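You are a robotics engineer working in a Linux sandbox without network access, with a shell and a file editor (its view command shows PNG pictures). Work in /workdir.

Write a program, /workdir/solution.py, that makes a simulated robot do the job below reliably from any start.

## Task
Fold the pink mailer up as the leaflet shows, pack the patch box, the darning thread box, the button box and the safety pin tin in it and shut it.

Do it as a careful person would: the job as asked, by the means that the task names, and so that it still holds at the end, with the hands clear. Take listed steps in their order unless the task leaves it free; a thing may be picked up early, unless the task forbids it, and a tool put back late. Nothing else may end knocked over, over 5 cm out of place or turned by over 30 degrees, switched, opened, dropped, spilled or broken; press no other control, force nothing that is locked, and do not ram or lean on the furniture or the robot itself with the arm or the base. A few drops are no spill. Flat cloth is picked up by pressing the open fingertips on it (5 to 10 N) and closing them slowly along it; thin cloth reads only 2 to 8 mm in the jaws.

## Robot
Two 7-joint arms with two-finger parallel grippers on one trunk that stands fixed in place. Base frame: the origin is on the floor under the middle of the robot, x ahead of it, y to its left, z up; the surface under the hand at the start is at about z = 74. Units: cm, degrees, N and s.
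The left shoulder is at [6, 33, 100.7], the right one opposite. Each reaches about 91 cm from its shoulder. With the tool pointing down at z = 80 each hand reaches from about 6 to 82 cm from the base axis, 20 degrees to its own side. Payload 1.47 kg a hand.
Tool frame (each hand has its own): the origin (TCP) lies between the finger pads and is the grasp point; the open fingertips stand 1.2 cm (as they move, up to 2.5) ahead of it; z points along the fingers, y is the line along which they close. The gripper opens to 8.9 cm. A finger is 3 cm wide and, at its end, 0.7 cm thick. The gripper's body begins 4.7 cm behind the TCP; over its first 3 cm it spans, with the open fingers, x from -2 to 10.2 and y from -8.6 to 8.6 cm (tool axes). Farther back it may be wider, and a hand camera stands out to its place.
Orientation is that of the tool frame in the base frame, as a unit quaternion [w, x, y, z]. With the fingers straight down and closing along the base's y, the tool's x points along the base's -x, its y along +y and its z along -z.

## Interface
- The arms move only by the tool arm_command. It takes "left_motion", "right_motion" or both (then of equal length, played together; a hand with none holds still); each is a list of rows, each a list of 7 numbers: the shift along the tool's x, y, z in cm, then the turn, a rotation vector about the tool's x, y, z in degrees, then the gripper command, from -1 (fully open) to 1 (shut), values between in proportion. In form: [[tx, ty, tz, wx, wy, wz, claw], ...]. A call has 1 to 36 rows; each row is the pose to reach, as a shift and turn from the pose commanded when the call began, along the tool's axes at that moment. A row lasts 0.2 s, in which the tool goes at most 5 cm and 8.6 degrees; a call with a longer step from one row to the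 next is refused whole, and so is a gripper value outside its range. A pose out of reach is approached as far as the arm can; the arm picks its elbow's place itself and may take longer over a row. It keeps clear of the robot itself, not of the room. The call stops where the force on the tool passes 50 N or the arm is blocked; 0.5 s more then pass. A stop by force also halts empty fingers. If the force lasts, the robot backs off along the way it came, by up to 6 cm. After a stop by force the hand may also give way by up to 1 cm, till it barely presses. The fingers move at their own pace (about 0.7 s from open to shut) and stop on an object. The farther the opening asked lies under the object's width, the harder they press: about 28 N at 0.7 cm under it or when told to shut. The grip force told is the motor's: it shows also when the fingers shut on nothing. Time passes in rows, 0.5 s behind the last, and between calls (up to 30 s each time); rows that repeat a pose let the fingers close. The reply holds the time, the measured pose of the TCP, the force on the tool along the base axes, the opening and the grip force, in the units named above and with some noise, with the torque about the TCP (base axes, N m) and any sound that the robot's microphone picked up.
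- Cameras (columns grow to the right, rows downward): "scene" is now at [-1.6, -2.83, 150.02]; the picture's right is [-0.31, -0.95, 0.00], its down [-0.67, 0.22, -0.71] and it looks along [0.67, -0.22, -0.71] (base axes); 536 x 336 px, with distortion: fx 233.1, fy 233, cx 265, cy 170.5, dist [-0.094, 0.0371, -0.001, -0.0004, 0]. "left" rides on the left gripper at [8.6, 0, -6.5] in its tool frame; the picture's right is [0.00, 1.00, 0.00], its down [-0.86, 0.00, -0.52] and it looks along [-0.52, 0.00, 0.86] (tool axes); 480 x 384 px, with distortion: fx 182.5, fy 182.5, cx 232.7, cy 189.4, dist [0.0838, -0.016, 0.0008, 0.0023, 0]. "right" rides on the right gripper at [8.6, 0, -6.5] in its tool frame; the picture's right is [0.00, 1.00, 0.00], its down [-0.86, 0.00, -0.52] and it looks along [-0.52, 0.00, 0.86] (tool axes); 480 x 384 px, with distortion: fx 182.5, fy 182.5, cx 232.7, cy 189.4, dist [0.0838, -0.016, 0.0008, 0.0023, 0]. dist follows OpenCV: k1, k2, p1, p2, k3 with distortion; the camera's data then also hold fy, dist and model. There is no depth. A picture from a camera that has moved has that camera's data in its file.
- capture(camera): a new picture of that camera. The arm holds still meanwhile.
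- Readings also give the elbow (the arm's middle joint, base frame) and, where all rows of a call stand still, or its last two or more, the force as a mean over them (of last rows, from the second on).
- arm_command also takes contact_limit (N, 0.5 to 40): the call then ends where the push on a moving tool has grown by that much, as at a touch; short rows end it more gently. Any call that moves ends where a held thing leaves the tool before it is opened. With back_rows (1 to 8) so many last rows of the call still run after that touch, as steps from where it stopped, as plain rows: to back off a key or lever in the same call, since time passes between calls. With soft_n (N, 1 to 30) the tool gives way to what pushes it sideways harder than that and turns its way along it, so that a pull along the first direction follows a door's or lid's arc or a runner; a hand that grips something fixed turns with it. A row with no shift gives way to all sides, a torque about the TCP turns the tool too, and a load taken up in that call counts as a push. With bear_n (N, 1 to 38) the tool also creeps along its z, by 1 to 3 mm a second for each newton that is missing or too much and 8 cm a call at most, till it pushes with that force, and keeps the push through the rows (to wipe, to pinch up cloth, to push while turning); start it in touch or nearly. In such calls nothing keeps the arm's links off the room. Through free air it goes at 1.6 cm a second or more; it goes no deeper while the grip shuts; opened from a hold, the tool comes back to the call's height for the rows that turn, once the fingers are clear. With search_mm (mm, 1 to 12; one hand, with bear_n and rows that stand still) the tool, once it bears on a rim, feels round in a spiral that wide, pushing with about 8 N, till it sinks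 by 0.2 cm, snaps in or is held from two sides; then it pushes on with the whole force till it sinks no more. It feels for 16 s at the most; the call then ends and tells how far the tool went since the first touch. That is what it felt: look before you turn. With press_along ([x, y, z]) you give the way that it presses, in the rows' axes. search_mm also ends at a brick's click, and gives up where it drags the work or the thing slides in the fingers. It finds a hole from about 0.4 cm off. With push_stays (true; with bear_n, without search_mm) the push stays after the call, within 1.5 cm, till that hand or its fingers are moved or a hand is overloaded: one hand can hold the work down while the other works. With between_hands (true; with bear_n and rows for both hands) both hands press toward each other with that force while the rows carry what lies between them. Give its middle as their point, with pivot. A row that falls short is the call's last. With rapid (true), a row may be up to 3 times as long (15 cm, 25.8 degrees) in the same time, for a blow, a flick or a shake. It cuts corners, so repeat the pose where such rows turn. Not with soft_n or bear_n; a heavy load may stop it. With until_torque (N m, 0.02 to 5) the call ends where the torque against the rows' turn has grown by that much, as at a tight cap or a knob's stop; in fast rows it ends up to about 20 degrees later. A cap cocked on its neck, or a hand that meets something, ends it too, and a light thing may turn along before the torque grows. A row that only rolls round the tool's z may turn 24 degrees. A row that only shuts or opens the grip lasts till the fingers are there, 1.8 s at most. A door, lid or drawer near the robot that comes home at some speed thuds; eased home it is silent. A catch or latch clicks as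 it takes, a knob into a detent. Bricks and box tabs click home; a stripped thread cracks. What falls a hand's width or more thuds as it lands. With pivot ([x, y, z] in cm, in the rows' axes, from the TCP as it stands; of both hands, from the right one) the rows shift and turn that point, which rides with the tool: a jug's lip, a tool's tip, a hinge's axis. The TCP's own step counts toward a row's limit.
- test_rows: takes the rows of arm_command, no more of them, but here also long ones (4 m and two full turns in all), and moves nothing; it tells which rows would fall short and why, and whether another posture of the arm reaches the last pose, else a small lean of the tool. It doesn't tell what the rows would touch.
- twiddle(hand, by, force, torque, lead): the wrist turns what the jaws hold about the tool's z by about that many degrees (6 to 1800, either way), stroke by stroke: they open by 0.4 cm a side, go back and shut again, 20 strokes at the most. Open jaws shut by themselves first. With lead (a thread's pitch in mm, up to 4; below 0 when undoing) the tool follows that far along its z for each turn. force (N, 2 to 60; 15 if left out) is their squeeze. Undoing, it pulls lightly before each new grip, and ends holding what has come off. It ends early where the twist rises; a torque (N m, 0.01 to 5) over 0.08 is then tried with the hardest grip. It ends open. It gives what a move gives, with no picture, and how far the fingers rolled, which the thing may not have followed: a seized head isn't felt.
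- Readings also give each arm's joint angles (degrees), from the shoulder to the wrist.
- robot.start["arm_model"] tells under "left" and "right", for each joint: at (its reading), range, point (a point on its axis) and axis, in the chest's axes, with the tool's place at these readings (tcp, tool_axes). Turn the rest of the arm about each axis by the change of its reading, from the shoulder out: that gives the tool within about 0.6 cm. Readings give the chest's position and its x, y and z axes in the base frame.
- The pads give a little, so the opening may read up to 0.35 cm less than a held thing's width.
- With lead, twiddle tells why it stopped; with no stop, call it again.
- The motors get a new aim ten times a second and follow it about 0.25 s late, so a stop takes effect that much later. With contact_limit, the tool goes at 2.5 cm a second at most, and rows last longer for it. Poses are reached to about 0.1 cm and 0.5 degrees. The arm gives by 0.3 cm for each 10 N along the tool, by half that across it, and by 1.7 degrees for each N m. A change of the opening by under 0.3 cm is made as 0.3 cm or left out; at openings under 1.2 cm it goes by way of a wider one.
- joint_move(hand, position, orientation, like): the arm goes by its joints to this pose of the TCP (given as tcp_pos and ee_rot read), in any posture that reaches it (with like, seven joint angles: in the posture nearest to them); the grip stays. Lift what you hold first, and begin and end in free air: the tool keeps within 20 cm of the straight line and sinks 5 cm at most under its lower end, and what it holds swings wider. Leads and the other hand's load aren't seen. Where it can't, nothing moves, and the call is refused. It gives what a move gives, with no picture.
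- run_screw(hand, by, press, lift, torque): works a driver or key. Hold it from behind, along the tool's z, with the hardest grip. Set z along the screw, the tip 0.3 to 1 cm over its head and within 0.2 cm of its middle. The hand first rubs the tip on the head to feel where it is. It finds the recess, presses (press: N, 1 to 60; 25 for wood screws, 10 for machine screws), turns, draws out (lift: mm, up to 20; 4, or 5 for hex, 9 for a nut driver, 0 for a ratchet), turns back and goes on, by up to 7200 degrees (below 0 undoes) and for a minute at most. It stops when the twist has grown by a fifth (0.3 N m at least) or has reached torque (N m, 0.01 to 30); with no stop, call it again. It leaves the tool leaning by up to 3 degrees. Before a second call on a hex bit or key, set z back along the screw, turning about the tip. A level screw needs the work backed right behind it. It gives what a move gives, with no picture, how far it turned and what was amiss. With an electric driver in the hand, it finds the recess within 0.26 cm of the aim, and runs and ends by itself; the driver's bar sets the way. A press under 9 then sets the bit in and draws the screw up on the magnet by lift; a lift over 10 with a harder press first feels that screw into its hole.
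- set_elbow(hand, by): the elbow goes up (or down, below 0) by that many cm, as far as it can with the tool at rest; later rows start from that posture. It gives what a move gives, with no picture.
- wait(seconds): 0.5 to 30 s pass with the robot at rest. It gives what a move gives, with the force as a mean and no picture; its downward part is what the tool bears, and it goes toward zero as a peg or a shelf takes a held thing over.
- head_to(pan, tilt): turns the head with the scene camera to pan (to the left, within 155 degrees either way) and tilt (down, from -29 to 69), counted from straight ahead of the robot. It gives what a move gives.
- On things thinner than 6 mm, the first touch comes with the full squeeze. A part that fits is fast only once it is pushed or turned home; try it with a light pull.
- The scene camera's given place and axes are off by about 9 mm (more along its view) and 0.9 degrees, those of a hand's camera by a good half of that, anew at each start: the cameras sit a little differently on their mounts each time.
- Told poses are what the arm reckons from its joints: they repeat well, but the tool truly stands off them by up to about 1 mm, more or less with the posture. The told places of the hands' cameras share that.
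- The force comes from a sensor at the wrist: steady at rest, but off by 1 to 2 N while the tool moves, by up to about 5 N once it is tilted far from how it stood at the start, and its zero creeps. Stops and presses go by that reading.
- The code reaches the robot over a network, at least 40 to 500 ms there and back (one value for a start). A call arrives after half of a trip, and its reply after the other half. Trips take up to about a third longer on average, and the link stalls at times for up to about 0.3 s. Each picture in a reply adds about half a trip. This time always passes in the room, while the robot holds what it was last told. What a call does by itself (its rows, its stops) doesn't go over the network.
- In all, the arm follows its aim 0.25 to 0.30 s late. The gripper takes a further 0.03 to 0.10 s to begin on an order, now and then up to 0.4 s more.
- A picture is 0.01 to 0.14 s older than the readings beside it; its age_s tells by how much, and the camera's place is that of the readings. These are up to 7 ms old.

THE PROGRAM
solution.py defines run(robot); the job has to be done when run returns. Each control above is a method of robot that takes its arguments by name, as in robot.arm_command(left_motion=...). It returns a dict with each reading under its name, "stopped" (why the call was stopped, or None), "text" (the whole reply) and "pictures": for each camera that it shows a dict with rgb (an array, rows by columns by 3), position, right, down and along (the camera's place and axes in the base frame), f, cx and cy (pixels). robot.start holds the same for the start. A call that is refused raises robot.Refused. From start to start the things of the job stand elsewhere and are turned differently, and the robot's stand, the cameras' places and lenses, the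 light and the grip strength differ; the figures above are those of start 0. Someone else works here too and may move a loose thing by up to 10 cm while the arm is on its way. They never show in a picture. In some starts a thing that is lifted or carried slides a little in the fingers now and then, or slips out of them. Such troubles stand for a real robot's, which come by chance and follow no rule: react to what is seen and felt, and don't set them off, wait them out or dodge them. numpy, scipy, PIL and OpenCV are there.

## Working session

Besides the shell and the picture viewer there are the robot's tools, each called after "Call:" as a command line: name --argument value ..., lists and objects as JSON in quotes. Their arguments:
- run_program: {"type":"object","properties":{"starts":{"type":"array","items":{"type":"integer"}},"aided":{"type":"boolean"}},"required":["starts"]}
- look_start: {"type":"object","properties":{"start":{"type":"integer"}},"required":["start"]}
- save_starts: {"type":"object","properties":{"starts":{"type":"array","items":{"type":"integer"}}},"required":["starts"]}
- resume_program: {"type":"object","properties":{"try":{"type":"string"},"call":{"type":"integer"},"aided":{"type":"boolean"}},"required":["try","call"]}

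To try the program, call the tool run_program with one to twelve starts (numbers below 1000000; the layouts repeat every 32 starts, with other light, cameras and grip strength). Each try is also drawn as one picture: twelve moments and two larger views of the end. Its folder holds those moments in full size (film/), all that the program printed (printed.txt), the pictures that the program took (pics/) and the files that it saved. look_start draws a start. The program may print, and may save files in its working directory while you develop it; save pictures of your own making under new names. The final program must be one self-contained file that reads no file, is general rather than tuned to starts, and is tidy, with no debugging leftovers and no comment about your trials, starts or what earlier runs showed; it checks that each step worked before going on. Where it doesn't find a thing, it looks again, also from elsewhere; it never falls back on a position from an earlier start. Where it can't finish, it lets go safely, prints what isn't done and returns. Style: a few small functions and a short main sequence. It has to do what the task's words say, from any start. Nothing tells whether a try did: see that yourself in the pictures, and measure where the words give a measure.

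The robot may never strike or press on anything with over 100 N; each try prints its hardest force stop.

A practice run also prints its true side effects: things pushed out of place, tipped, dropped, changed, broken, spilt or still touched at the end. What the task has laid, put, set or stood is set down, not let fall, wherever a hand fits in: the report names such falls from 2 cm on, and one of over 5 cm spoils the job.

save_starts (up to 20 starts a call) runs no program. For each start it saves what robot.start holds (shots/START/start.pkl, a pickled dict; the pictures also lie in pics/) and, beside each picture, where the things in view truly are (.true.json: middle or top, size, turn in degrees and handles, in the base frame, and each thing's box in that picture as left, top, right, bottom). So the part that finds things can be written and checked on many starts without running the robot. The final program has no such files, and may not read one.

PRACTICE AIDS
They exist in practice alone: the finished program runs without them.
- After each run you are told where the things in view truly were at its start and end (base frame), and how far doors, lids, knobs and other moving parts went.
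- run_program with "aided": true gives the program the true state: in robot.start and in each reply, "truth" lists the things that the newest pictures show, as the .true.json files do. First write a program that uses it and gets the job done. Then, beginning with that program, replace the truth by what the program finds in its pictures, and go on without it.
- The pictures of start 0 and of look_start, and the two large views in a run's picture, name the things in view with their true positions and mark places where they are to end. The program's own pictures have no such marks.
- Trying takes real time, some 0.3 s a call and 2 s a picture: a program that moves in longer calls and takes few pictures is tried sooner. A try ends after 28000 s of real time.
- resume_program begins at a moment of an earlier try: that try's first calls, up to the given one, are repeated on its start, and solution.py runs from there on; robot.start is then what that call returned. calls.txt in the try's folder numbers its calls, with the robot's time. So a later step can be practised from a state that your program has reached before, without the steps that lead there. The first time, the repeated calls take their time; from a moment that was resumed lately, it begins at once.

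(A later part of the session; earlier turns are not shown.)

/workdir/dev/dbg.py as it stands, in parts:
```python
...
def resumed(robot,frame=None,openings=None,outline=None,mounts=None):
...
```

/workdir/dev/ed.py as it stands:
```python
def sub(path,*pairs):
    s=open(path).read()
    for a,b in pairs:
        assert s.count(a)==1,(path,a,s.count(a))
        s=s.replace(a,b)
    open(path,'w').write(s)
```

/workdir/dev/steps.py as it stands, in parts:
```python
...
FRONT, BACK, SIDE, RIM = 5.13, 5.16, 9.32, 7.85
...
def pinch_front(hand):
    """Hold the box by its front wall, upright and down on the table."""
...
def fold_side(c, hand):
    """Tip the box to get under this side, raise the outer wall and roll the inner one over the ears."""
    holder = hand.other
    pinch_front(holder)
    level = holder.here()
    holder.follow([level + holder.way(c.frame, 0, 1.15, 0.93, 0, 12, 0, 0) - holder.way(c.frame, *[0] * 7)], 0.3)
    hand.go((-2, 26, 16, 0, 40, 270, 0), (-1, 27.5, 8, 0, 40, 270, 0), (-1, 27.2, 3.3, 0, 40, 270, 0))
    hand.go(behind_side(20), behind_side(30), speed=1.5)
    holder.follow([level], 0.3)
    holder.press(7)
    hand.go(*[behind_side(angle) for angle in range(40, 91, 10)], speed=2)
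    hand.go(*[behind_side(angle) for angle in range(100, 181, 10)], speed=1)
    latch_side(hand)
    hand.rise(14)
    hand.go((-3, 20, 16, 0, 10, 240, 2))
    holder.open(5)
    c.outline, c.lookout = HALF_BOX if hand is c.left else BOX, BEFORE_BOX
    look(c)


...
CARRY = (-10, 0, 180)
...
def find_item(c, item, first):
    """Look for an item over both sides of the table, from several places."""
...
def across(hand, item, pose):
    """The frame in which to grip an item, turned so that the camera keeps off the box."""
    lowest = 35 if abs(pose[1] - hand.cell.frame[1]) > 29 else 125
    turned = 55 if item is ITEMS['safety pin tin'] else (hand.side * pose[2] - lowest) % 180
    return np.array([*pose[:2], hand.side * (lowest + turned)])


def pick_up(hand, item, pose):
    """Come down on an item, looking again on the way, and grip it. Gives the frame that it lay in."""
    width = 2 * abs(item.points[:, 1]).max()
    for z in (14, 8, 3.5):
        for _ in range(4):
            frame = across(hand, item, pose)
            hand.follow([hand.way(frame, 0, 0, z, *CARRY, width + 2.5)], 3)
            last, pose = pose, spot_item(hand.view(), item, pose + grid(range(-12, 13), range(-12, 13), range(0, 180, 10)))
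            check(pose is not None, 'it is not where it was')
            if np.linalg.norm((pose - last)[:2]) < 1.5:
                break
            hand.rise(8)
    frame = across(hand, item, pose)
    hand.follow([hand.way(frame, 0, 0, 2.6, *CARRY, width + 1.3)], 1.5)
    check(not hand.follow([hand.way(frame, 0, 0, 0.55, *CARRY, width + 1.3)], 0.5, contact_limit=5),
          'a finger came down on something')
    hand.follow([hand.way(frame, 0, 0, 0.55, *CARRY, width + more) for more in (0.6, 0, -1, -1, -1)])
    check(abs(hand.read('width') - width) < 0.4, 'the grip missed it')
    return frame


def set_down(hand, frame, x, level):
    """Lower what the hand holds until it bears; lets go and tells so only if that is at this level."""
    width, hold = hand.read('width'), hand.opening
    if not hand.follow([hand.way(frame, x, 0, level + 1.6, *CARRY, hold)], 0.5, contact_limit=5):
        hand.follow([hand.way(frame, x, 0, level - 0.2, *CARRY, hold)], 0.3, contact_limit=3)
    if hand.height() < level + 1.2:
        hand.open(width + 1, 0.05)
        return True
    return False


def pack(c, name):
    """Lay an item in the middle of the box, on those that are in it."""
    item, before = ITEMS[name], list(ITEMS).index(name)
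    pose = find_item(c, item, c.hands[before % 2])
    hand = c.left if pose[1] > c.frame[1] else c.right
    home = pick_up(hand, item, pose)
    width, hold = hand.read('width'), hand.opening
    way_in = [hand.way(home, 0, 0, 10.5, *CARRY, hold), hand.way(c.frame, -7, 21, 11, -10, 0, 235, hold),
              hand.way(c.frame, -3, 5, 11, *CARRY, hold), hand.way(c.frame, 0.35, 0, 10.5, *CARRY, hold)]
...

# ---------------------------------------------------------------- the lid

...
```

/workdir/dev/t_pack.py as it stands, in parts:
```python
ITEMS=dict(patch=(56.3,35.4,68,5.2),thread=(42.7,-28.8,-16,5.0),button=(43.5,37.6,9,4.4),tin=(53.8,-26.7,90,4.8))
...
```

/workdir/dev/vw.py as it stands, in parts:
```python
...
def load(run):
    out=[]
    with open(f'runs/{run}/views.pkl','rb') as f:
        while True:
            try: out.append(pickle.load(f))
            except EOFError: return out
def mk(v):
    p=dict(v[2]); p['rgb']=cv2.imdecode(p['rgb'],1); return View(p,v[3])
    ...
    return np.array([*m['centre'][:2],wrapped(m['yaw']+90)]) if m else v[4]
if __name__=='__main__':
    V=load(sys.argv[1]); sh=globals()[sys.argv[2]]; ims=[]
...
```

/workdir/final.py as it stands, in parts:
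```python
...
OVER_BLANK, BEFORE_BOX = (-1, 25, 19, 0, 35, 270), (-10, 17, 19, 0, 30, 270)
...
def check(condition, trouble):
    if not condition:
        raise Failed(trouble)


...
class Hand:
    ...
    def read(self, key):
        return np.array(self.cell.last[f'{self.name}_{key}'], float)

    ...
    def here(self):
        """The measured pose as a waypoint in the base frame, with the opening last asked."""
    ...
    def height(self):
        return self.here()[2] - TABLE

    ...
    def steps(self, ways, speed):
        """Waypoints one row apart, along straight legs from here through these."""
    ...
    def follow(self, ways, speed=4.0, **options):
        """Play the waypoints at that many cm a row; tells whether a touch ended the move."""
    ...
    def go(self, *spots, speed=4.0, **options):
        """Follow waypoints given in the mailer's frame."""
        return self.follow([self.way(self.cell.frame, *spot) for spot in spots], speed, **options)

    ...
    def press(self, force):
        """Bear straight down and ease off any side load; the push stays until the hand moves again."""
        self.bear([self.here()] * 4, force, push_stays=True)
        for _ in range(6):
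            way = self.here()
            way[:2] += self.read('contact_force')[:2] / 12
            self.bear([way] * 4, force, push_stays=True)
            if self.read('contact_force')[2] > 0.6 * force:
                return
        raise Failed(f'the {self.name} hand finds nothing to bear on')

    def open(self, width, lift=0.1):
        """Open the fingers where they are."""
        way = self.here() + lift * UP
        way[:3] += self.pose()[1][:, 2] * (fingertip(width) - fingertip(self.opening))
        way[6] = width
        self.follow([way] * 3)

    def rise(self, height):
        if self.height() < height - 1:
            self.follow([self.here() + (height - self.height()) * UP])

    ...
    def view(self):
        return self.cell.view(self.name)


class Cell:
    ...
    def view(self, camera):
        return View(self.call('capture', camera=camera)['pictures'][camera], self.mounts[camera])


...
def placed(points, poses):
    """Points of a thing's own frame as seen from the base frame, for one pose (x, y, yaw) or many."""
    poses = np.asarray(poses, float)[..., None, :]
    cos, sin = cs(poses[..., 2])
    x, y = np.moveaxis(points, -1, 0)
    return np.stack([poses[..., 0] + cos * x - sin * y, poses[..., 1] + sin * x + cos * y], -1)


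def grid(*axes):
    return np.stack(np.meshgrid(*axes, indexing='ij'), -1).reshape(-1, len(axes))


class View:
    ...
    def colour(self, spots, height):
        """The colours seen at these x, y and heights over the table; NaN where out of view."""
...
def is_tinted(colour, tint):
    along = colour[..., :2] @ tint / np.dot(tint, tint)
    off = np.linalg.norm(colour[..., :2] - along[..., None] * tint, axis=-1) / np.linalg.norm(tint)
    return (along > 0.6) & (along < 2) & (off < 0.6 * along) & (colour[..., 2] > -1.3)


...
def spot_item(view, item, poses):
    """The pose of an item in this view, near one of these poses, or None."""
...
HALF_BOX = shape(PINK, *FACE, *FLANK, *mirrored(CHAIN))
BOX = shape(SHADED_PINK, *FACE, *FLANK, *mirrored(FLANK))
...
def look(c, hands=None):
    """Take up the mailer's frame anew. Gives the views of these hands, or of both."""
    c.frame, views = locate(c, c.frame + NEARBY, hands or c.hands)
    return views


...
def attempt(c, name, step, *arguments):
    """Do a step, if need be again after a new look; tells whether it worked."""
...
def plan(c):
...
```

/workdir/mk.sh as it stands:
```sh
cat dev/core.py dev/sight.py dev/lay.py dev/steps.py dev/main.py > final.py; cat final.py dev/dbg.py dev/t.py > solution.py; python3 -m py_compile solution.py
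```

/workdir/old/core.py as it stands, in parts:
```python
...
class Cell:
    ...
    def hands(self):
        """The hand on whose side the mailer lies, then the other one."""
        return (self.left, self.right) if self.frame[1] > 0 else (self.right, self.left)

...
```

View /workdir/tmp/m.png

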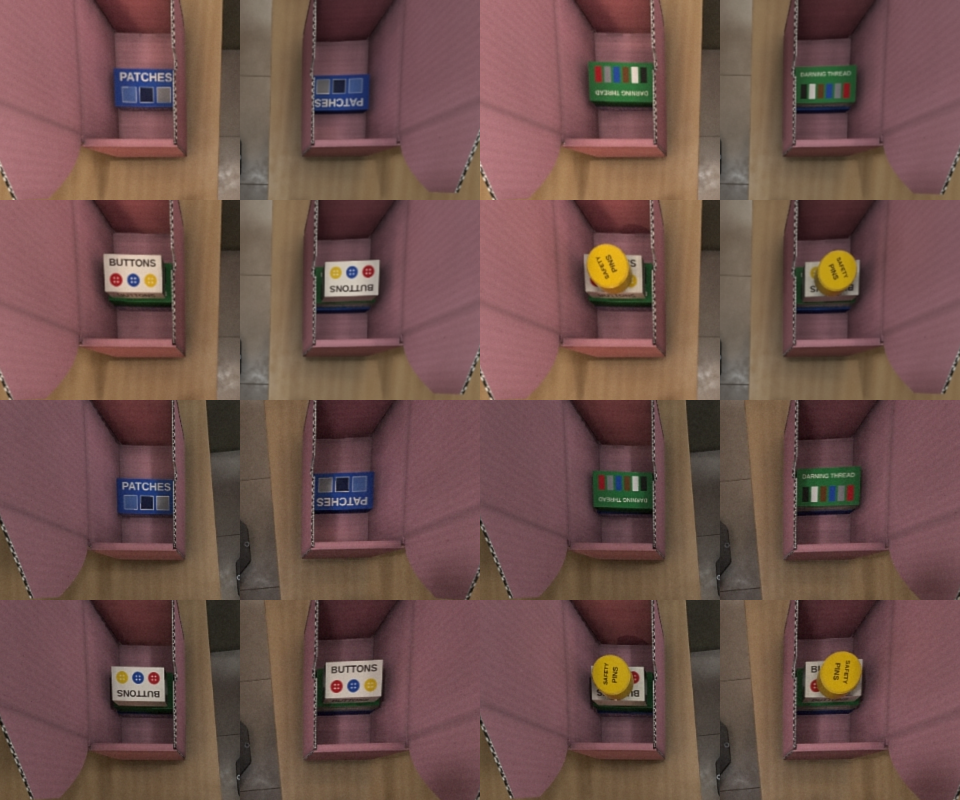

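```bash
cd /workdir; python3 - <<'EOF'
exec(open('dev/ed.py').read())
s=open('dev/steps.py').read()
old=s[s.index("def pick_up("):s.index("# ---------------------------------------------------------------- the lid")]
new='''def pick_up(hand, item, pose):
    """Come down on an item, looking again on the way, and grip it. Gives the frame that it lay in."""
    def lower(z, room, speed):
        way = hand.way(across(hand, item, pose), 0, 0, z, *CARRY, width + room)
        check(not hand.follow([way], speed, **{'contact_limit': 6} if z < 5 else {}), 'a finger came down on something')

    width = 2 * abs(item.points[:, 1]).max()
    for z in (14, 8, 3.5):
        for _ in range(4):
            lower(z, 2.5, 3)
            last, pose = pose, spot_item(hand.view(), item, pose + grid(range(-12, 13), range(-12, 13), range(0, 180, 10)))
            check(pose is not None, 'it is not where it was')
            if np.linalg.norm((pose - last)[:2]) < 1.5:
                break
            hand.rise(8)
    lower(2.6, 1.3, 1.5)
    lower(0.55, 1.3, 0.5)
    frame = across(hand, item, pose)
    hand.follow([hand.way(frame, 0, 0, 0.55, *CARRY, width + room) for room in (0.6, 0, -1, -1, -1)])
    check(abs(hand.read('width') - width) < 0.4, 'the grip missed it')
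    return frame


def carry(hand, ways):
    """Follow the waypoints as long as the hand keeps what it holds; tells whether it did."""
    width = hand.read('width')
    for way in ways:
        hand.follow([way], 2.5)
        if abs(hand.read('width') - width) > 0.4:
            print('An item slipped out of the fingers.')
            return False
    return True


def set_down(hand, frame, x, level):
    """Lower what the hand holds until it bears; lets go and tells so only if that is not far over this level."""
    width, hold = hand.read('width'), hand.opening
    if not hand.follow([hand.way(frame, x, 0, level + 1.6, *CARRY, hold)], 0.5, contact_limit=5):
        hand.follow([hand.way(frame, x, 0, 0.1, *CARRY, hold)], 0.3, contact_limit=3)
    rests = hand.height() < min(level + 2, RIM - 1.5)
    if rests:
        hand.open(width + 1, 0.05)
    hand.rise(11.5)
    return rests


def showing(c, item):
    """How much of the inside of the box shows an item's colour."""
    spots = grid(np.arange(-4.5, 4.6, 0.3), np.arange(-8, 8.1, 0.3))
    return max([is_tinted(view.colour(placed(spots, c.frame), 3), item.tint).mean() for view in look(c)])


def pack(c, name):
    """Lay an item in the middle of the box, on those that are in it."""
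    item, count = ITEMS[name], list(ITEMS).index(name)
    before = showing(c, item)
    pose = find_item(c, item, c.hands[count % 2])
    hand = c.left if pose[1] > c.frame[1] else c.right
    home = pick_up(hand, item, pose)
    hold = hand.opening
    way_in = [hand.way(home, 0, 0, 10.5, *CARRY, hold), hand.way(c.frame, -7, 21, 11, -10, 0, 235, hold),
              hand.way(c.frame, -3, 5, 11, *CARRY, hold), hand.way(c.frame, 0.35, 0, 10.5, *CARRY, hold)]
    if carry(hand, way_in) and not set_down(hand, c.frame, 0.35, 0.3 + 1.63 * count) and carry(hand, way_in[::-1]):
        set_down(hand, home, 0, 0.3)
    if abs(hand.here()[1] - c.frame[1]) < 12:
        hand.go((-4, 4, 14, *CARRY, hand.opening), (-8, 20, 16, -10, 0, 250, 6))
    check(showing(c, item) > before + 0.05, 'it is not in the box')


'''
open('dev/steps.py','w').write(s.replace(old,new))
sub('dev/steps.py',
("    holder.open(5)\n    c.outline, c.lookout = HALF_BOX if hand is c.left else BOX, BEFORE_BOX\n","    holder.open(5)\n"),
("    holder = hand.other\n    pinch_front(holder)\n","    holder = hand.other\n    c.outline, c.lookout = HALF_BOX if hand is c.left else BOX, BEFORE_BOX\n    pinch_front(holder)\n"))
sub('dev/main.py',("range(4)","range(6)"))
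EOF
grep "^>>" runs/066_start53/log.txt | cut -c1-170 | sed -n 9,14p; cat dev/t_pack.py
```

```text
>> 183 fold and latch the right side | frame=[46.65, -9.27, -3.38] mounts=[[-0.29, -0.38, 0.13, -0.79, 0.01, -0.09], [0.04, -0.14, -0.01, 0.2, 0.0, 0.24]]
>> 213 pack the patch box | frame=[46.73, -9.08, -3.17] mounts=[[-0.29, -0.38, 0.13, -0.79, 0.01, -0.09], [0.04, -0.14, -0.01, 0.2, 0.0, 0.24]]
>> 237 pack the darning thread box | frame=[46.92, -9.14, -2.87] mounts=[[-0.29, -0.38, 0.13, -0.79, 0.01, -0.09], [0.04, -0.14, -0.01, 0.2, 0.0, 0.24]]
>> 261 pack the button box | frame=[46.93, -9.1, -2.95] mounts=[[-0.29, -0.38, 0.13, -0.79, 0.01, -0.09], [0.04, -0.14, -0.01, 0.2, 0.0, 0.24]]
>> 285 pack the safety pin tin | frame=[46.92, -9.14, -2.92] mounts=[[-0.29, -0.38, 0.13, -0.79, 0.01, -0.09], [0.04, -0.14, -0.01, 0.2, 0.0, 0.24]]
>> 309 fold the left wing | frame=[46.93, -9.16, -2.85] mounts=[[-0.29, -0.38, 0.13, -0.79, 0.01, -0.09], [0.04, -0.14, -0.01, 0.2, 0.0, 0.24]]
ITEMS=dict(patch=(56.3,35.4,68,5.2),thread=(42.7,-28.8,-16,5.0),button=(43.5,37.6,9,4.4),tin=(53.8,-26.7,90,4.8))
def items(c):
    Q=turn('z',c.frame[2])
    print([(t['name'][:5],(Q.T@(t['centre']-np.array([*c.frame[:2],74]))).round(1).tolist(),round(t['yaw']-c.frame[2])%180,t['tilt']) for t in c.last['truth'] if 'tilt' in t])
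def run(robot):
    c=Cell(robot); L,R=c.left,c.right; true_frame(c); c.opening={'left':2,'right':5}
    R.go((-8, 22, 16, *CARRY[:2], 270, 8))
    for h,n,z in ((L,'patch',.3),(R,'thread',1.9),(L,'button',3.6),(R,'tin',5.2)):
        true_frame(c); pack(h,ITEMS[n],z); items(c)
    true_frame(c); hold_rim(L); fold_wing(R); R.go((-8,24,18,0,20,300,8)); L.rise(14); L.go((-8,24,18,0,20,300,1))
    true_frame(c); hold_rim(R); fold_wing(L); fold_flap(L); R.rise(14); R.go((-8,24,18,0,20,300,8))
    true_frame(c); shut_lid(L); L.go((-8,24,18,0,20,300,1)); c.call('wait',seconds=20); log(c,'end',None,True); snap(c)
```

```bash
cd /workdir; cat > dev/t.py <<'EOF'
_carry=carry; DROP={'darning thread box':(-1.5,3.5),'button box':(-6.3,15.5)}
def carry(hand,ways):
    c=hand.cell
    if c.item in DROP:
        x,y=DROP.pop(c.item); _carry(hand,ways[:2]); hand.go((x,y,11,-10,0,180 if y<10 else 215,hand.opening)); hand.open(7); return False
    return _carry(hand,ways)
def run(robot):
    c=resumed(robot,[46.73,-9.08,-3.17],None,BOX,[[-0.29, -0.38, 0.13, -0.79, 0.01, -0.09], [0.04, -0.14, -0.01, 0.2, 0.0, 0.24]])
    todo=plan(c)[9:]
    while todo and attempt(c,*todo[0]): todo.pop(0)
    print(todo)
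EOF
sh mk.sh
```

```text
(no output)
```

Call:
resume_program --try "066_start53" --call 213 --aided true

```text
start 53: the program ran to its end; ended at 1113 s after 368 calls; force stops 0; side effects: none; picture: runs/067_start53/film.png
truly, at the start (base frame, cm): pink mailer middle [51.8, -10.0, 74.1], turned -90.0 degrees; patch box middle [63.7, 21.0, 74.8], turned 4.0 degrees; pink mailer inside top [52.2, -10.0, 74.3], turned -90.0 degrees; darning thread box middle [50.2, -44.9, 74.8], turned -98.0 degrees; button box middle [45.7, 22.4, 74.8], turned 156.0 degrees; safety pin tin middle [60.5, -39.3, 74.8], turned 83.0 degrees; pink mailer right inner wall middle [51.8, -31.5, 74.1], turned to 0.0 degrees (shut 90.0, open 0.0); pink mailer right wall top middle [51.8, -27.4, 74.1], turned to 0.0 degrees (shut 90.0, open 0.0); pink mailer right outer wall middle [51.8, -23.2, 74.1], turned to -0.0 degrees (shut 90.0, open 0.0); pink mailer right front ear middle [43.0, -21.3, 74.1], turned to -0.0 degrees (shut 90.0, open 0.0); pink mailer left inner wall middle [51.8, 11.5, 74.1], turned to 0.0 degrees (shut 90.0, open 0.0); pink mailer left wall top middle [51.8, 7.4, 74.1], turned to 0.0 degrees (shut 90.0, open 0.0); pink mailer left outer wall middle [51.8, 3.2, 74.1], turned to -0.0 degrees (shut 90.0, open 0.0); pink mailer right back ear middle [60.7, -21.3, 74.1], turned to 0.0 degrees (shut 90.0, open 0.0); pink mailer left front ear middle [42.9, 1.3, 74.1], turned to -0.0 degrees (shut 90.0, open 0.0); pink mailer left back ear middle [60.6, 1.3, 74.1], turned to 0.0 degrees (shut 90.0, open 0.0)
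truly, at the end (base frame, cm): pink mailer middle [43.4, -8.6, 74.1], turned -94.0 degrees; darning thread box middle [42.8, -14.2, 75.1], turned -4.0 degrees; pink mailer left wall top middle [44.0, 0.4, 81.9], turned to 88.1 degrees (shut 90.0, open 0.0); pink mailer right wall top middle [42.8, -17.6, 81.9], turned to 89.2 degrees (shut 90.0, open 0.0); pink mailer left lid wing middle [43.7, -0.5, 80.0], turned to 91.8 degrees (shut 90.0, open 0.0); pink mailer right lid wing middle [42.6, -16.7, 80.0], turned to 91.7 degrees (shut 90.0, open 0.0); pink mailer left outer wall middle [44.0, 0.7, 78.0], turned to 89.7 degrees (shut 90.0, open 0.0); pink mailer left inner wall middle [44.0, 0.0, 78.1], turned to 91.4 degrees (shut 90.0, open 0.0); pink mailer right outer wall middle [42.8, -18.0, 78.0], turned to 89.7 degrees (shut 90.0, open 0.0); pink mailer tuck flap middle [38.6, -8.3, 80.2], turned to 99.6 degrees (shut 90.0, open 0.0); pink mailer lid middle [43.5, -8.7, 82.8], turned to 78.6 degrees (shut 90.0, open 0.0); pink mailer front wall middle [38.2, -8.3, 78.0], turned to 89.6 degrees (shut 90.0, open 0.0); pink mailer back wall middle [48.5, -9.0, 78.0], turned to 90.7 degrees (shut 90.0, open 0.0)
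truly, parts that move: pink mailer right inner wall turns from 90 (shut) to 0 (open) degrees: 0 at the start, 0 to 110 on the way, 90.3 at the end; pink mailer right wall top turns from 90 (shut) to 0 (open) degrees: 0 at the start, -0.9 to 97.8 on the way, 89.2 at the end; pink mailer right outer wall turns from 90 (shut) to 0 (open) degrees: -0 at the start, -0 to 90.3 on the way, 89.7 at the end; pink mailer right front ear turns from 90 (shut) to 0 (open) degrees: -0 at the start, -27.4 to 150.3 on the way, 89.5 at the end; pink mailer left inner wall turns from 90 (shut) to 0 (open) degrees: 0 at the start, 0 to 110.3 on the way, 91.4 at the end; pink mailer left wall top turns from 90 (shut) to 0 (open) degrees: 0 at the start, 0 to 97.7 on the way, 88.1 at the end; pink mailer left outer wall turns from 90 (shut) to 0 (open) degrees: -0 at the start, -0 to 90.3 on the way, 89.7 at the end; pink mailer right back ear turns from 90 (shut) to 0 (open) degrees: 0 at the start, -69.5 to 144.1 on the way, 89.5 at the end
Trouble trying to pack the button box: it is not in the box.
Trouble trying to pack the button box: it is not where it was.
Trouble trying to pack the button box: it is not where it was.
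Trouble trying to shut the lid: the lid does not go down.
Trouble trying to shut the lid: the lid does not go down.
Trouble trying to shut the lid: the lid does not go down.
Trouble trying to shut the lid: the lid does not go down.
Trouble trying to shut the lid: the lid does not go down.
Trouble trying to shut the lid: the lid does not go down.
[('shut the lid', <function shut_lid at 0x7f063f77af20>)]
```

```bash
cd /workdir; grep -v "park<\|locate<" runs/067_start53/log.txt | sed -n '/>> .*pack the darn/,/== .*pack the safety/p' | cut -c1-150 | grep -v "find_item<pack [LR]"; sed -n '/>> .*shut/,$p' runs/067_start53/log.txt | head -24 | cut -c1-150; python3 - <<'EOF'
exec(open('/workdir/dev/vw.py').read().split("if __name__")[0])
V=load('067_start53'); S=[v for v in V if 'locate' in v[6] and v[1]=='left']
ims=[mk(v).picture['rgb'][:230,20:280,::-1].copy() for v in S[:12]]
for im,v in zip(ims,S): cv2.putText(im,str(v[0]),(5,15),0,.5,(0,255,255))
cv2.imwrite('tmp/m.png',np.vstack([np.hstack(ims[i:i+4]) for i in range(0,12,4)]))
EOF
```

```text
>> 26 pack the darning thread box | frame=[46.9, -9.11, -3.24] mounts=[[-0.29, -0.38, 0.13, -0.79, 0.01, -0.09], [0.04, -0.14, -0.01, 0.2, 0.0, 0.24]]
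  see#30 darn [ 50.2 -45.   81.7] err[ 0.05 -0.05 -0.35] share 0.70 find_item<pack
#32 lower<pick_up R[  5.5 -35.5  13.9] F[0.5 0.5 0. ] 
  see#33 darn [ 50.3 -45.   81.7] err[ 0.14 -0.08 -0.35] share 0.80 pick_up<pack
#34 lower<pick_up R[  5.5 -35.6   8. ] F[ 0.5  0.1 -0.1] 
  see#35 darn [ 50.3 -44.9  81.7] err[ 0.11 -0.03 -0.35] share 0.83 pick_up<pack
#36 lower<pick_up R[  5.4 -35.6   3.5] F[ 0.4  0.1 -0.2] 
  see#37 darn [ 50.3 -44.9  81.7] err[ 0.12  0.02 -0.35] share 0.82 pick_up<pack
#38 lower<pick_up R[  5.4 -35.5   2.6] F[ 0.5 -0.1  0. ] 
#39 lower<pick_up R[  5.5 -35.5   0.5] F[ 0.7  0.1 -0.2] 
#40 pick_up<pack R[  5.3 -35.5   0.5] F[ 0.6  0.4 -0.1] w4.91  held[ 0.  -0.   0.5] yaw1 tilt0 t544.4
#41 carry<carry R[  5.5 -35.6  10.6] F[ 0.6  0.3 -0.6] w4.91 
#42 carry<carry R[ -7.1 -21.1  10.9] F[ 0.6  0.5 -0.1] w4.91 
#43 carry<pack R[-1.5 -3.5 11. ] F[ 0.3  0.  -0.3] w4.91  held[ 0.  -0.   0.5] yaw0 tilt0 t551.8
#44 open<carry R[-1.6 -3.5 11.7] F[ 0.1  0.1 -0.2] 
#45 pack R[ -8. -20.  16.] F[0.3 0.4 0. ] 
== 48 pack the darning thread box True LWt=89 LbE=90 LfE=90 LiW=90 LoW=90 RWt=90 RbE=90 RfE=90 RiW=89 RoW=90 bW=89 fW=90
>> 48 pack the button box | frame=[46.88, -9.11, -3.39] mounts=[[-0.29, -0.38, 0.13, -0.79, 0.01, -0.09], [0.04, -0.14, -0.01, 0.2, 0.0, 0.24]]
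  see#52 butt [ 45.8  22.3 156.4] err[ 0.09 -0.08  0.4 ] share 0.86 find_item<pack
#54 lower<pick_up L[-2.9 31.3 14. ] F[ 0.4 -0.6  0. ] 
  see#55 butt [ 45.8  22.2 156.4] err[ 0.09 -0.21  0.4 ] share 0.86 pick_up<pack
#56 lower<pick_up L[-3.  31.1  8. ] F[ 0.5 -0.5  0.2] 
  see#57 butt [ 45.8  22.2 156.8] err[ 0.13 -0.18  0.8 ] share 0.86 pick_up<pack
#58 lower<pick_up L[-3.  31.2  3.5] F[ 0.3 -0.4  0.1] 
  see#59 butt [ 45.9  22.1 156.9] err[ 0.15 -0.27  0.85] share 0.80 pick_up<pack
#60 lower<pick_up L[-2.9 31.1  2.7] F[ 0.6 -0.1  0. ] 
#61 lower<pick_up L[-2.8 31.1  0.5] F[ 0.3 -0.4  0.2] 
#62 pick_up<pack L[-2.9 31.2  0.6] F[ 0.3 -0.3 -0.1] w4.40  held[ 0.1 -0.   0.4] yaw-0 tilt0 t579.5
#63 carry<carry L[-2.9 31.1 10.6] F[ 0.5 -0.3 -0.1] w4.40 
#64 carry<carry L[-7. 21. 11.] F[ 0.4 -0.2 -0.2] w4.40 
#65 carry<pack L[-6.3 15.6 10.9] F[ 0.4 -0.3 -0.2] w4.40  held[0.2 0.1 0.5] yaw-0 tilt6 t586.7
#66 open<carry L[-6.4 15.6 11.6] F[ 0.3 -0.2 -0.2] 
  !66 open<carry heard: thud
#67 rise<park L[-6.5 15.5 14.1] F[ 0.4 -0.1 -0.2] 
  FAIL#70 it is not in the box
  see#76 butt NONE find_item<pack
  see#79 butt NONE find_item<pack
  see#82 butt NONE find_item<pack
  see#85 butt [ 30.7 -29.1   4.2] err[-11.   -35.99 -26.8 ] share 0.60 find_item<pack
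#87 lower<pick_up R[-14.9 -21.   14. ] F[ 0.3  0.2 -0.4] 
  see#88 butt NONE pick_up<pack
  FAIL#88 it is not where it was
#89 rise<let_go R[-15.  -20.9  19. ] F[ 0.5  0.2 -0.2] 
  see#96 butt NONE find_item<pack
  see#99 butt NONE find_item<pack
  see#102 butt [31.7 12.3 -2.9] err[-10.02   5.38 -33.85] share 0.49 find_item<pack
#104 lower<pick_up L[-16.4  20.4  14.1] F[ 0.3 -0.4  0.1] 
  see#105 butt NONE pick_up<pack
  FAIL#105 it is not where it was
#106 rise<let_go L[-16.4  20.5  19. ] F[ 0.4 -0.4  0. ] 
  see#113 butt NONE find_item<pack
  see#116 butt NONE find_item<pack
  see#119 butt [31.5 12.2 -1.6] err[-10.18   5.34 -32.55] share 0.49 find_item<pack
#121 lower<pick_up L[-16.5  20.5  14. ] F[ 0.3 -0.3 -0.1] 
  see#122 butt [41.8  6.7 30.6] err[ 0.15 -0.22 -0.4 ] share 0.51 pick_up<pack
#123 lower<pick_up L[-5.9 15.5 13.9] F[ 0.1 -0.2  0.1] 
  see#124 butt [41.9  6.7 31.1] err[ 0.15 -0.18  0.1 ] share 0.85 pick_up<pack
#125 lower<pick_up L[-6.  15.5  8.1] F[ 0.4 -0.1  0.3] 
  see#126 butt [41.9  6.7 31. ] err[ 0.2  -0.18  0.  ] share 0.86 pick_up<pack
#127 lower<pick_up L[-5.8 15.6  3.5] F[ 0.4 -0.1  0. ] 
  see#128 butt [41.9  6.7 31. ] err[ 0.24 -0.16  0.  ] share 0.82 pick_up<pack
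#129 lower<pick_up L[-5.9 15.6  2.6] F[ 0.6 -0.4  0.1] 
#130 lower<pick_up L[-5.8 15.6  0.6] F[ 0.5 -0.3  0.1] 
#131 pick_up<pack L[-5.8 15.5  0.5] F[ 0.6 -0.4 -0.1] w4.40  held[ 0.  -0.   0.5] yaw-0 tilt0 t686.5
#132 carry<carry L[-5.7 15.5 10.6] F[ 0.3 -0.7 -0.5] w4.40 
#133 carry<carry L[-7.  20.9 11. ] F[ 0.4 -0.3 -0.4] w4.40 
#134 carry<carry L[-3.1  5.  10.9] F[ 0.5 -0.3 -0.4] w4.40 
#135 carry<carry L[ 0.3  0.1 10.5] F[ 0.2 -0.2 -0.4] w4.40 
#136 set_down<pack L[ 0.4 -0.   5.2] F[ 0.4 -0.2 -0.3] w4.40  held[ 0.1  0.  -0.2] yaw0 tilt1 t700.8
#137 set_down<pack L[ 0.4 -0.   3. ] F[ 0.5 -0.2  0.3] w4.40  held[ 0.2 -0.  -0.2] yaw0 tilt1 t703.6
#138 open<set_down L[ 0.3 -0.   3.2] F[ 0.5 -0.3 -0.2] 
#139 rise<set_down L[ 0.3 -0.  11.6] F[ 0.5 -0.4 -0.1] 
#140 pack L[-8.  20.  15.9] F[ 0.3 -0.4  0. ] 
== 143 pack the button box True LWt=89 LbE=90 LfE=90 LiW=90 LoW=90 RWt=90 RbE=90 RfE=90 RiW=89 RoW=90 bW=89 fW=90
>> 143 pack the safety pin tin | frame=[46.89, -9.08, -3.21] mounts=[[-0.29, -0.38, 0.13, -0.79, 0.01, -0.09], [0.04, -0.14, -0.01, 0.2, 0.0, 0.24]]
  see#147 safe [ 60.6 -39.4 119.5] err[ 0.07 -0.1   0.  ] share 0.78 find_item<pack
#149 lower<pick_up R[ 15.5 -29.4  13.9] F[ 0.4  0.4 -0.5] 
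  see#150 safe [ 60.6 -39.3 118.2] err[ 0.15 -0.02  0.  ] share 0.85 pick_up<pack
#151 lower<pick_up R[ 15.4 -29.3   8. ] F[ 0.3  0.4 -0.2] 
  see#152 safe [ 60.6 -39.2 103.3] err[0.12 0.09 0.  ] share 0.86 pick_up<pack
#153 lower<pick_up R[ 15.5 -29.4   3.5] F[ 0.4  0.4 -0.4] 
  see#154 safe [ 60.7 -39.  112.4] err[0.19 0.26 0.  ] share 0.65 pick_up<pack
#155 lower<pick_up R[ 15.5 -29.    2.7] F[ 0.5  0.3 -0.3] 
#156 lower<pick_up R[ 15.5 -29.1   0.5] F[ 0.4  0.3 -0.3] 
#157 pick_up<pack R[ 15.4 -29.1   0.5] F[ 0.3  0.5 -0.4] w4.75  held[ 0.2 -0.1  0.4] yaw-7 tilt0 t732.6
#158 carry<carry R[ 15.5 -29.1  10.6] F[ 0.4  0.5 -0.5] w4.75 
#159 carry<carry R[ -7. -21.  11.] F[ 0.3  0.5 -0.6] w4.75 
#160 carry<carry R[-3. -5. 11.] F[ 0.4  0.5 -0.4] w4.75 
#161 carry<carry R[ 0.3 -0.  10.5] F[ 0.3  0.3 -0.3] w4.75 
#162 set_down<pack R[ 0.3 -0.   6.8] F[ 0.4  0.6 -0.3] w4.75  held[0.2 0.1 0.4] yaw-7 tilt0 t744.0
#163 set_down<pack R[0.4 0.1 3.9] F[0.3 0.5 0.4] w4.75  held[ 0.3 -0.   0.4] yaw-8 tilt0 t747.1
#164 open<set_down R[0.3 0.1 4.2] F[0.2 0.3 0.1] 
#165 rise<set_down R[ 0.3  0.  11.6] F[ 0.3  0.5 -0.4] 
#166 pack R[ -8. -20.  16.] F[ 0.5  0.3 -0.2] 
== 169 pack the safety pin tin True LWt=89 LbE=90 LfE=90 LiW=90 LoW=90 RWt=90 RbE=90 RfE=90 RiW=89 RoW=90 bW=89 fW=90
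>> 218 shut the lid | frame=[47.07, -9.14, -3.36] mounts=[[-0.29, -0.38, 0.13, -0.79, 0.01, -0.09], [0.04, -0.14, -0.01, 0.2, 0.0, 0.24]]
#219 shut_lid L[ 3.4 -0.  26. ] F[ 0.1 -0.3  0.1] 
#220 shut_lid L[ 3.2  0.  18. ] F[-0.5 -1.   2. ] T=85 l=4
#221 shut_lid L[ 1.5  0.  17.1] F[-0.1  1.   2.3] T=91 l=8
#222 shut_lid L[ 0.8 -0.  16. ] F[-0.   0.5  2.9] T=97 bW=91 l=13
#223 shut_lid L[ 0.4 -0.1 14.8] F[-0.   0.3  3.2] T=105 l=16
#224 shut_lid L[-0.1 -0.  13.4] F[ 0.6 -0.5  4.8] T=112 l=23
#225 shut_lid L[-0.1 -0.1 12. ] F[ 0.6 -0.3  5.2] T=120 l=30
#226 shut_lid L[-0.1 -0.  11.1] F[ 0.9 -1.2  7.2] T=124 l=36
#227 shut_lid L[-0.2 -0.  10.6] F[1.  0.1 9. ] T=126 l=41
#228 shut_lid L[-0.6 -0.  10.3] F[ 1.1 -0.7  8.9] l=49
#229 shut_lid L[-1.1  0.1  9.9] F[ 3.3 -1.1  7. ] w5.29 T=124 l=56 dM[-0.3  0.1  0.4] tilt0
#230 shut_lid L[-2.   0.1  9.4] F[ 2.5 -1.2  4.2] T=107 l=67 dM[-0.4  0.1  0.4] tilt0
#231 shut_lid L[-2.4  0.1  9.2] F[ 2.  -0.2  4.2] l=69 dM[-0.5  0.1  0.4] tilt0
#232 shut_lid L[-3.1  0.   8.7] F[1.9 0.9 4.3] T=101 l=77 dM[-0.6  0.1 -0.6] tilt0
#233 shut_lid L[-3.  -0.   8.5] F[1.6 1.2 6. ]  dM[-0.6  0.1 -0.6] tilt0
#234 shut_lid L[-2.9 -0.   8.3] F[ 4.8  1.  10.9] w8.24  dM[-0.6  0.1 -0.6] tilt0
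#235 rise<shut_lid L[-3.2 -0.  17.1] F[ 0.2 -0.3  0.2] T=106 l=68 dM[-1.1  0.2 -0.6] tilt0
#236 shut_lid L[-3.5 -0.   9.7] F[-0.3 -0.9  2.4] T=100 l=79 dM[-1.   0.2 -0.6] tilt0
#237 press<shut_lid L[-3.4 -0.1  9.4] F[-2.4  1.1 12.1] w8.21  dM[-1.   0.2 -0.6] tilt0
#238 press<shut_lid L[-3.4 -0.   9.4] F[ 1.2  0.1 12.2] w8.21  dM[-1.   0.2 -0.6] tilt0
  FAIL#238 the lid does not go down
#239 open<let_go L[-3.5  0.1  9.5] F[ 1.7 -0.8  5.1]  dM[-1.   0.2 -0.6] tilt0
#240 rise<let_go L[-3.7  0.1 18.6] F[ 0.3 -0.2  0. ]  dM[-1.1  0.2 -0.6] tilt0
```

View /workdir/tmp/m.png

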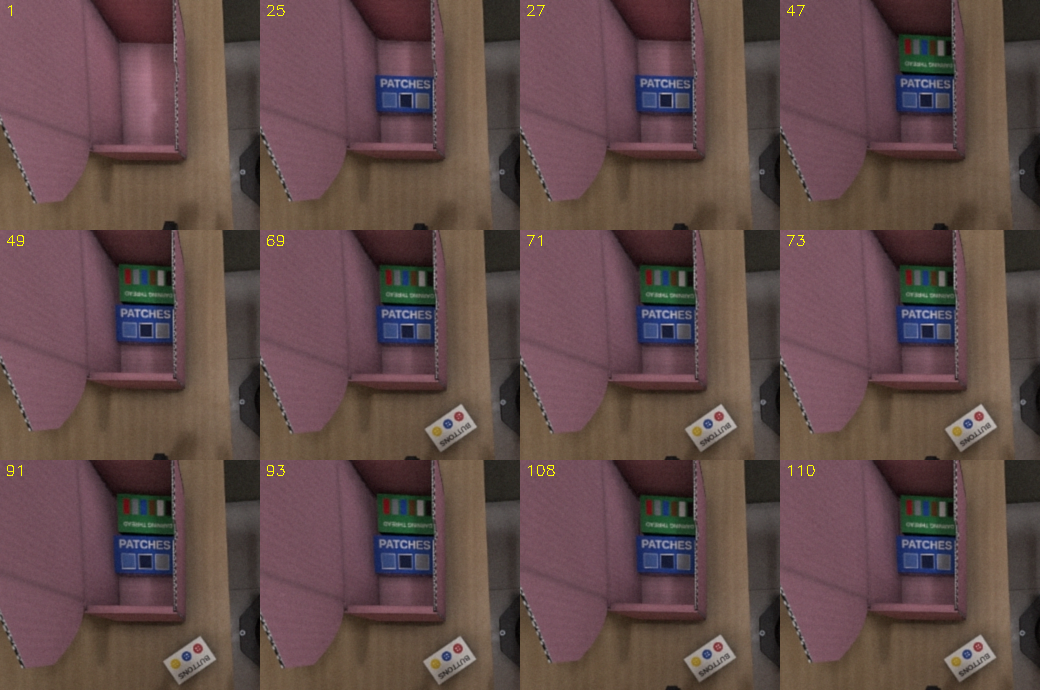

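```bash
cd /workdir && : > dev/t.py && sh mk.sh && wc -l final.py solution.py dev/*.py && cat dev/core.py
```

```text
   980 final.py
  1151 solution.py
     5 dev/an.py
   191 dev/core.py
   171 dev/dbg.py
    10 dev/e1.py
    31 dev/e10.py
    23 dev/e11.py
    22 dev/e2.py
    34 dev/e3.py
    33 dev/e4.py
    39 dev/e5.py
    23 dev/e6.py
    35 dev/e7.py
    22 dev/e8.py
    28 dev/e9.py
     6 dev/ed.py
     9 dev/elb.py
     9 dev/held.py
   116 dev/lay.py
   112 dev/lib0.py
    48 dev/main.py
    13 dev/mont.py
    40 dev/s1.py
   238 dev/sight.py
   387 dev/steps.py
    12 dev/sum.py
     0 dev/t.py
    20 dev/t_all.py
    12 dev/t_pack.py
    17 dev/top.py
     6 dev/tr.py
    20 dev/vi.py
    27 dev/vw.py
  3890 total
import re
from collections import namedtuple
from contextlib import suppress

import cv2
import numpy as np
from scipy.ndimage import map_coordinates
from scipy.optimize import least_squares
from scipy.spatial.transform import Rotation

TABLE = 74.0
DOWN = np.diag([-1.0, 1.0, -1.0])
UP = np.eye(7)[2]
POSTURE = (0, -10, 0, 130, 20, 65, -80)
OVER_BLANK, BEFORE_BOX = (-1, 25, 19, 0, 35, 270), (-10, 17, 19, 0, 30, 270)


class Failed(Exception):
    """A step did not have its effect."""


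def check(condition, trouble):
    if not condition:
        raise Failed(trouble)


def turn(axis, degrees):
    return Rotation.from_euler(axis, degrees, degrees=True).as_matrix()


def cs(degrees):
    return np.array([np.cos(np.radians(degrees)), np.sin(np.radians(degrees))])


def wrapped(degrees):
    return (degrees + 180) % 360 - 180


def fingertip(width):
    """How far the fingertips stand ahead of the TCP at this opening."""
    link = np.arccos((width / 2 - 0.9) / 5.5) - np.radians(49.85)
    return 1.2 + 3.5465 * np.sin(link) + 4.2039 * (np.cos(link) - 1)


def attitude(lean_x, lean_y, spin):
    """Tool axes with the wrist leaning toward +x and +y and the camera at the bearing spin."""
    return Rotation.from_rotvec([-lean_y, lean_x, 0], degrees=True).as_matrix() @ turn('z', spin - 180) @ DOWN


def tool_pose(way):
    axes = attitude(*way[3:6])
    return way[:3] - axes[:, 2] * fingertip(way[6]), axes


class Hand:
    """One arm. A waypoint is (fingertip x, y, z, lean x, lean y, spin, opening)."""

    def __init__(self, cell, name):
        self.cell, self.name = cell, name
        self.side = 1 if name == 'left' else -1
        self.opening = float(self.read('width'))

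    def read(self, key):
        return np.array(self.cell.last[f'{self.name}_{key}'], float)

    def pose(self):
        return self.read('tcp_pos'), Rotation.from_quat(np.roll(self.read('ee_rot'), -1)).as_matrix()

    def here(self):
        """The measured pose as a waypoint in the base frame, with the opening last asked."""
        place, axes = self.pose()
        up = -axes[:2, 2]
        lean = up / max(np.linalg.norm(up), 1e-9) * np.degrees(np.arccos(np.clip(-axes[2, 2], -1, 1)))
        flat = attitude(*lean, 0).T @ axes
        spin = np.degrees(np.arctan2(-flat[1, 0], flat[0, 0]))
        wound = self.side * (self.read('joint angles')[6] + 350)
        spin += 360 * round((wound - spin) / 360)
        return np.array([*(place + axes[:, 2] * fingertip(self.opening)), *lean, spin, self.opening])

    def height(self):
        return self.here()[2] - TABLE

    def way(self, frame, x, y, z, lean_x, lean_y, spin, width):
        """A waypoint given in a frame on the table, with y and spin counted toward this hand's own side."""
        flat = turn('z', frame[2])[:2, :2]
        return np.array([*(frame[:2] + flat @ [x, self.side * y]), TABLE + z,
                         *(flat @ [lean_x, self.side * lean_y]), frame[2] + self.side * spin, width])

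    def steps(self, ways, speed):
        """Waypoints one row apart, along straight legs from here through these."""
        out, last = [], self.here()
        for way in ways:
            shift = np.linalg.norm(tool_pose(way)[0] - tool_pose(last)[0]) / speed
            count = int(max(1, np.ceil(max(shift, np.linalg.norm((way - last)[3:6]) / 7.5))))
            out += [last + (way - last) * k / count for k in range(1, count + 1)]
            last = way
        return out

    def rows(self, ways):
        place, axes = self.pose()
        rows = []
        for way in ways:
            to_place, to_axes = tool_pose(way)
            twist = Rotation.from_matrix(axes.T @ to_axes).as_rotvec(degrees=True)
            rows.append([*(axes.T @ (to_place - place)), *twist, np.clip(1 - 2 * way[6] / 8.9, -1, 1)])
        return np.array(rows).tolist()

    def follow(self, ways, speed=4.0, **options):
        """Play the waypoints at that many cm a row; tells whether a touch ended the move."""
        todo = self.steps(ways, speed)
        while todo:
            part = (todo + todo[-1:])[:36]
            reply = self.cell.call('arm_command', **{f'{self.name}_motion': self.rows(part)}, **options)
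            stop = reply['stopped'] or ''
            row = re.search(r'in row (\d+)', stop)
            done = max(int(row[1]) - 2, 0) if row else len(part)
            self.opening = part[:done + 1][-1][6]
            if 'as was asked' in stop:
                return True
            check(not stop or 'left the tool' in stop, stop)
            todo = self.steps(todo[done:], 4.0)
        check(options or np.linalg.norm((self.here() - ways[-1])[:3]) < 4, f'the {self.name} hand fell short')
        return False

    def go(self, *spots, speed=4.0, **options):
        """Follow waypoints given in the mailer's frame."""
        return self.follow([self.way(self.cell.frame, *spot) for spot in spots], speed, **options)

    def bear(self, ways, force, along=(0, 0, -1), **options):
        """Follow the waypoints while pushing with that force along a direction of the base frame."""
        self.follow(ways, 1.0, bear_n=force, press_along=(self.pose()[1].T @ along).tolist(), **options)

    def press(self, force):
        """Bear straight down and ease off any side load; the push stays until the hand moves again."""
        self.bear([self.here()] * 4, force, push_stays=True)
        for _ in range(6):
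            way = self.here()
            way[:2] += self.read('contact_force')[:2] / 12
            self.bear([way] * 4, force, push_stays=True)
            if self.read('contact_force')[2] > 0.6 * force:
                return
        raise Failed(f'the {self.name} hand finds nothing to bear on')

    def open(self, width, lift=0.1):
        """Open the fingers where they are."""
        way = self.here() + lift * UP
        way[:3] += self.pose()[1][:, 2] * (fingertip(width) - fingertip(self.opening))
        way[6] = width
        self.follow([way] * 3)

    def rise(self, height):
        if self.height() < height - 1:
            self.follow([self.here() + (height - self.height()) * UP])

    def park(self, higher=0):
        """Wait beside the mailer, the camera looking at it and the elbow over the shoulder."""
        way = self.way(self.cell.frame, *self.cell.lookout, self.opening) + higher * UP
        if abs(self.here() - way).max() > 3:
            self.rise(14)
            place, axes = tool_pose(way)
            reply = self.cell.call('joint_move', hand=self.name, position=place.tolist(), like=POSTURE,
                                   orientation=np.roll(Rotation.from_matrix(axes).as_quat(), 1).tolist())
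            check(not reply['stopped'], reply['stopped'])

    def view(self):
        return self.cell.view(self.name)


class Cell:
    """The robot, and what is known of the mailer: its frame (x, y, yaw), its outline and where to see that from."""

    def __init__(self, robot):
        self.robot, self.last, self.clicks = robot, robot.start, 0
        self.hands = self.left, self.right = Hand(self, 'left'), Hand(self, 'right')
        self.left.other, self.right.other = self.right, self.left
        self.mounts = {camera: np.zeros(6) for camera in ('left', 'right', 'scene')}
        self.frame, self.outline, self.lookout = np.array([50.0, 0, 0]), BLANK, OVER_BLANK

    def call(self, control, **arguments):
        try:
            self.last = {**self.last, **getattr(self.robot, control)(**arguments)}
        except self.robot.Refused as refusal:
            raise Failed(f'a move was refused: {refusal}') from None
        self.clicks += 'click' in self.last['text']
        return self.last

    def wait(self, seconds):
        self.call('wait', seconds=seconds)

    def view(self, camera):
        return View(self.call('capture', camera=camera)['pictures'][camera], self.mounts[camera])
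```

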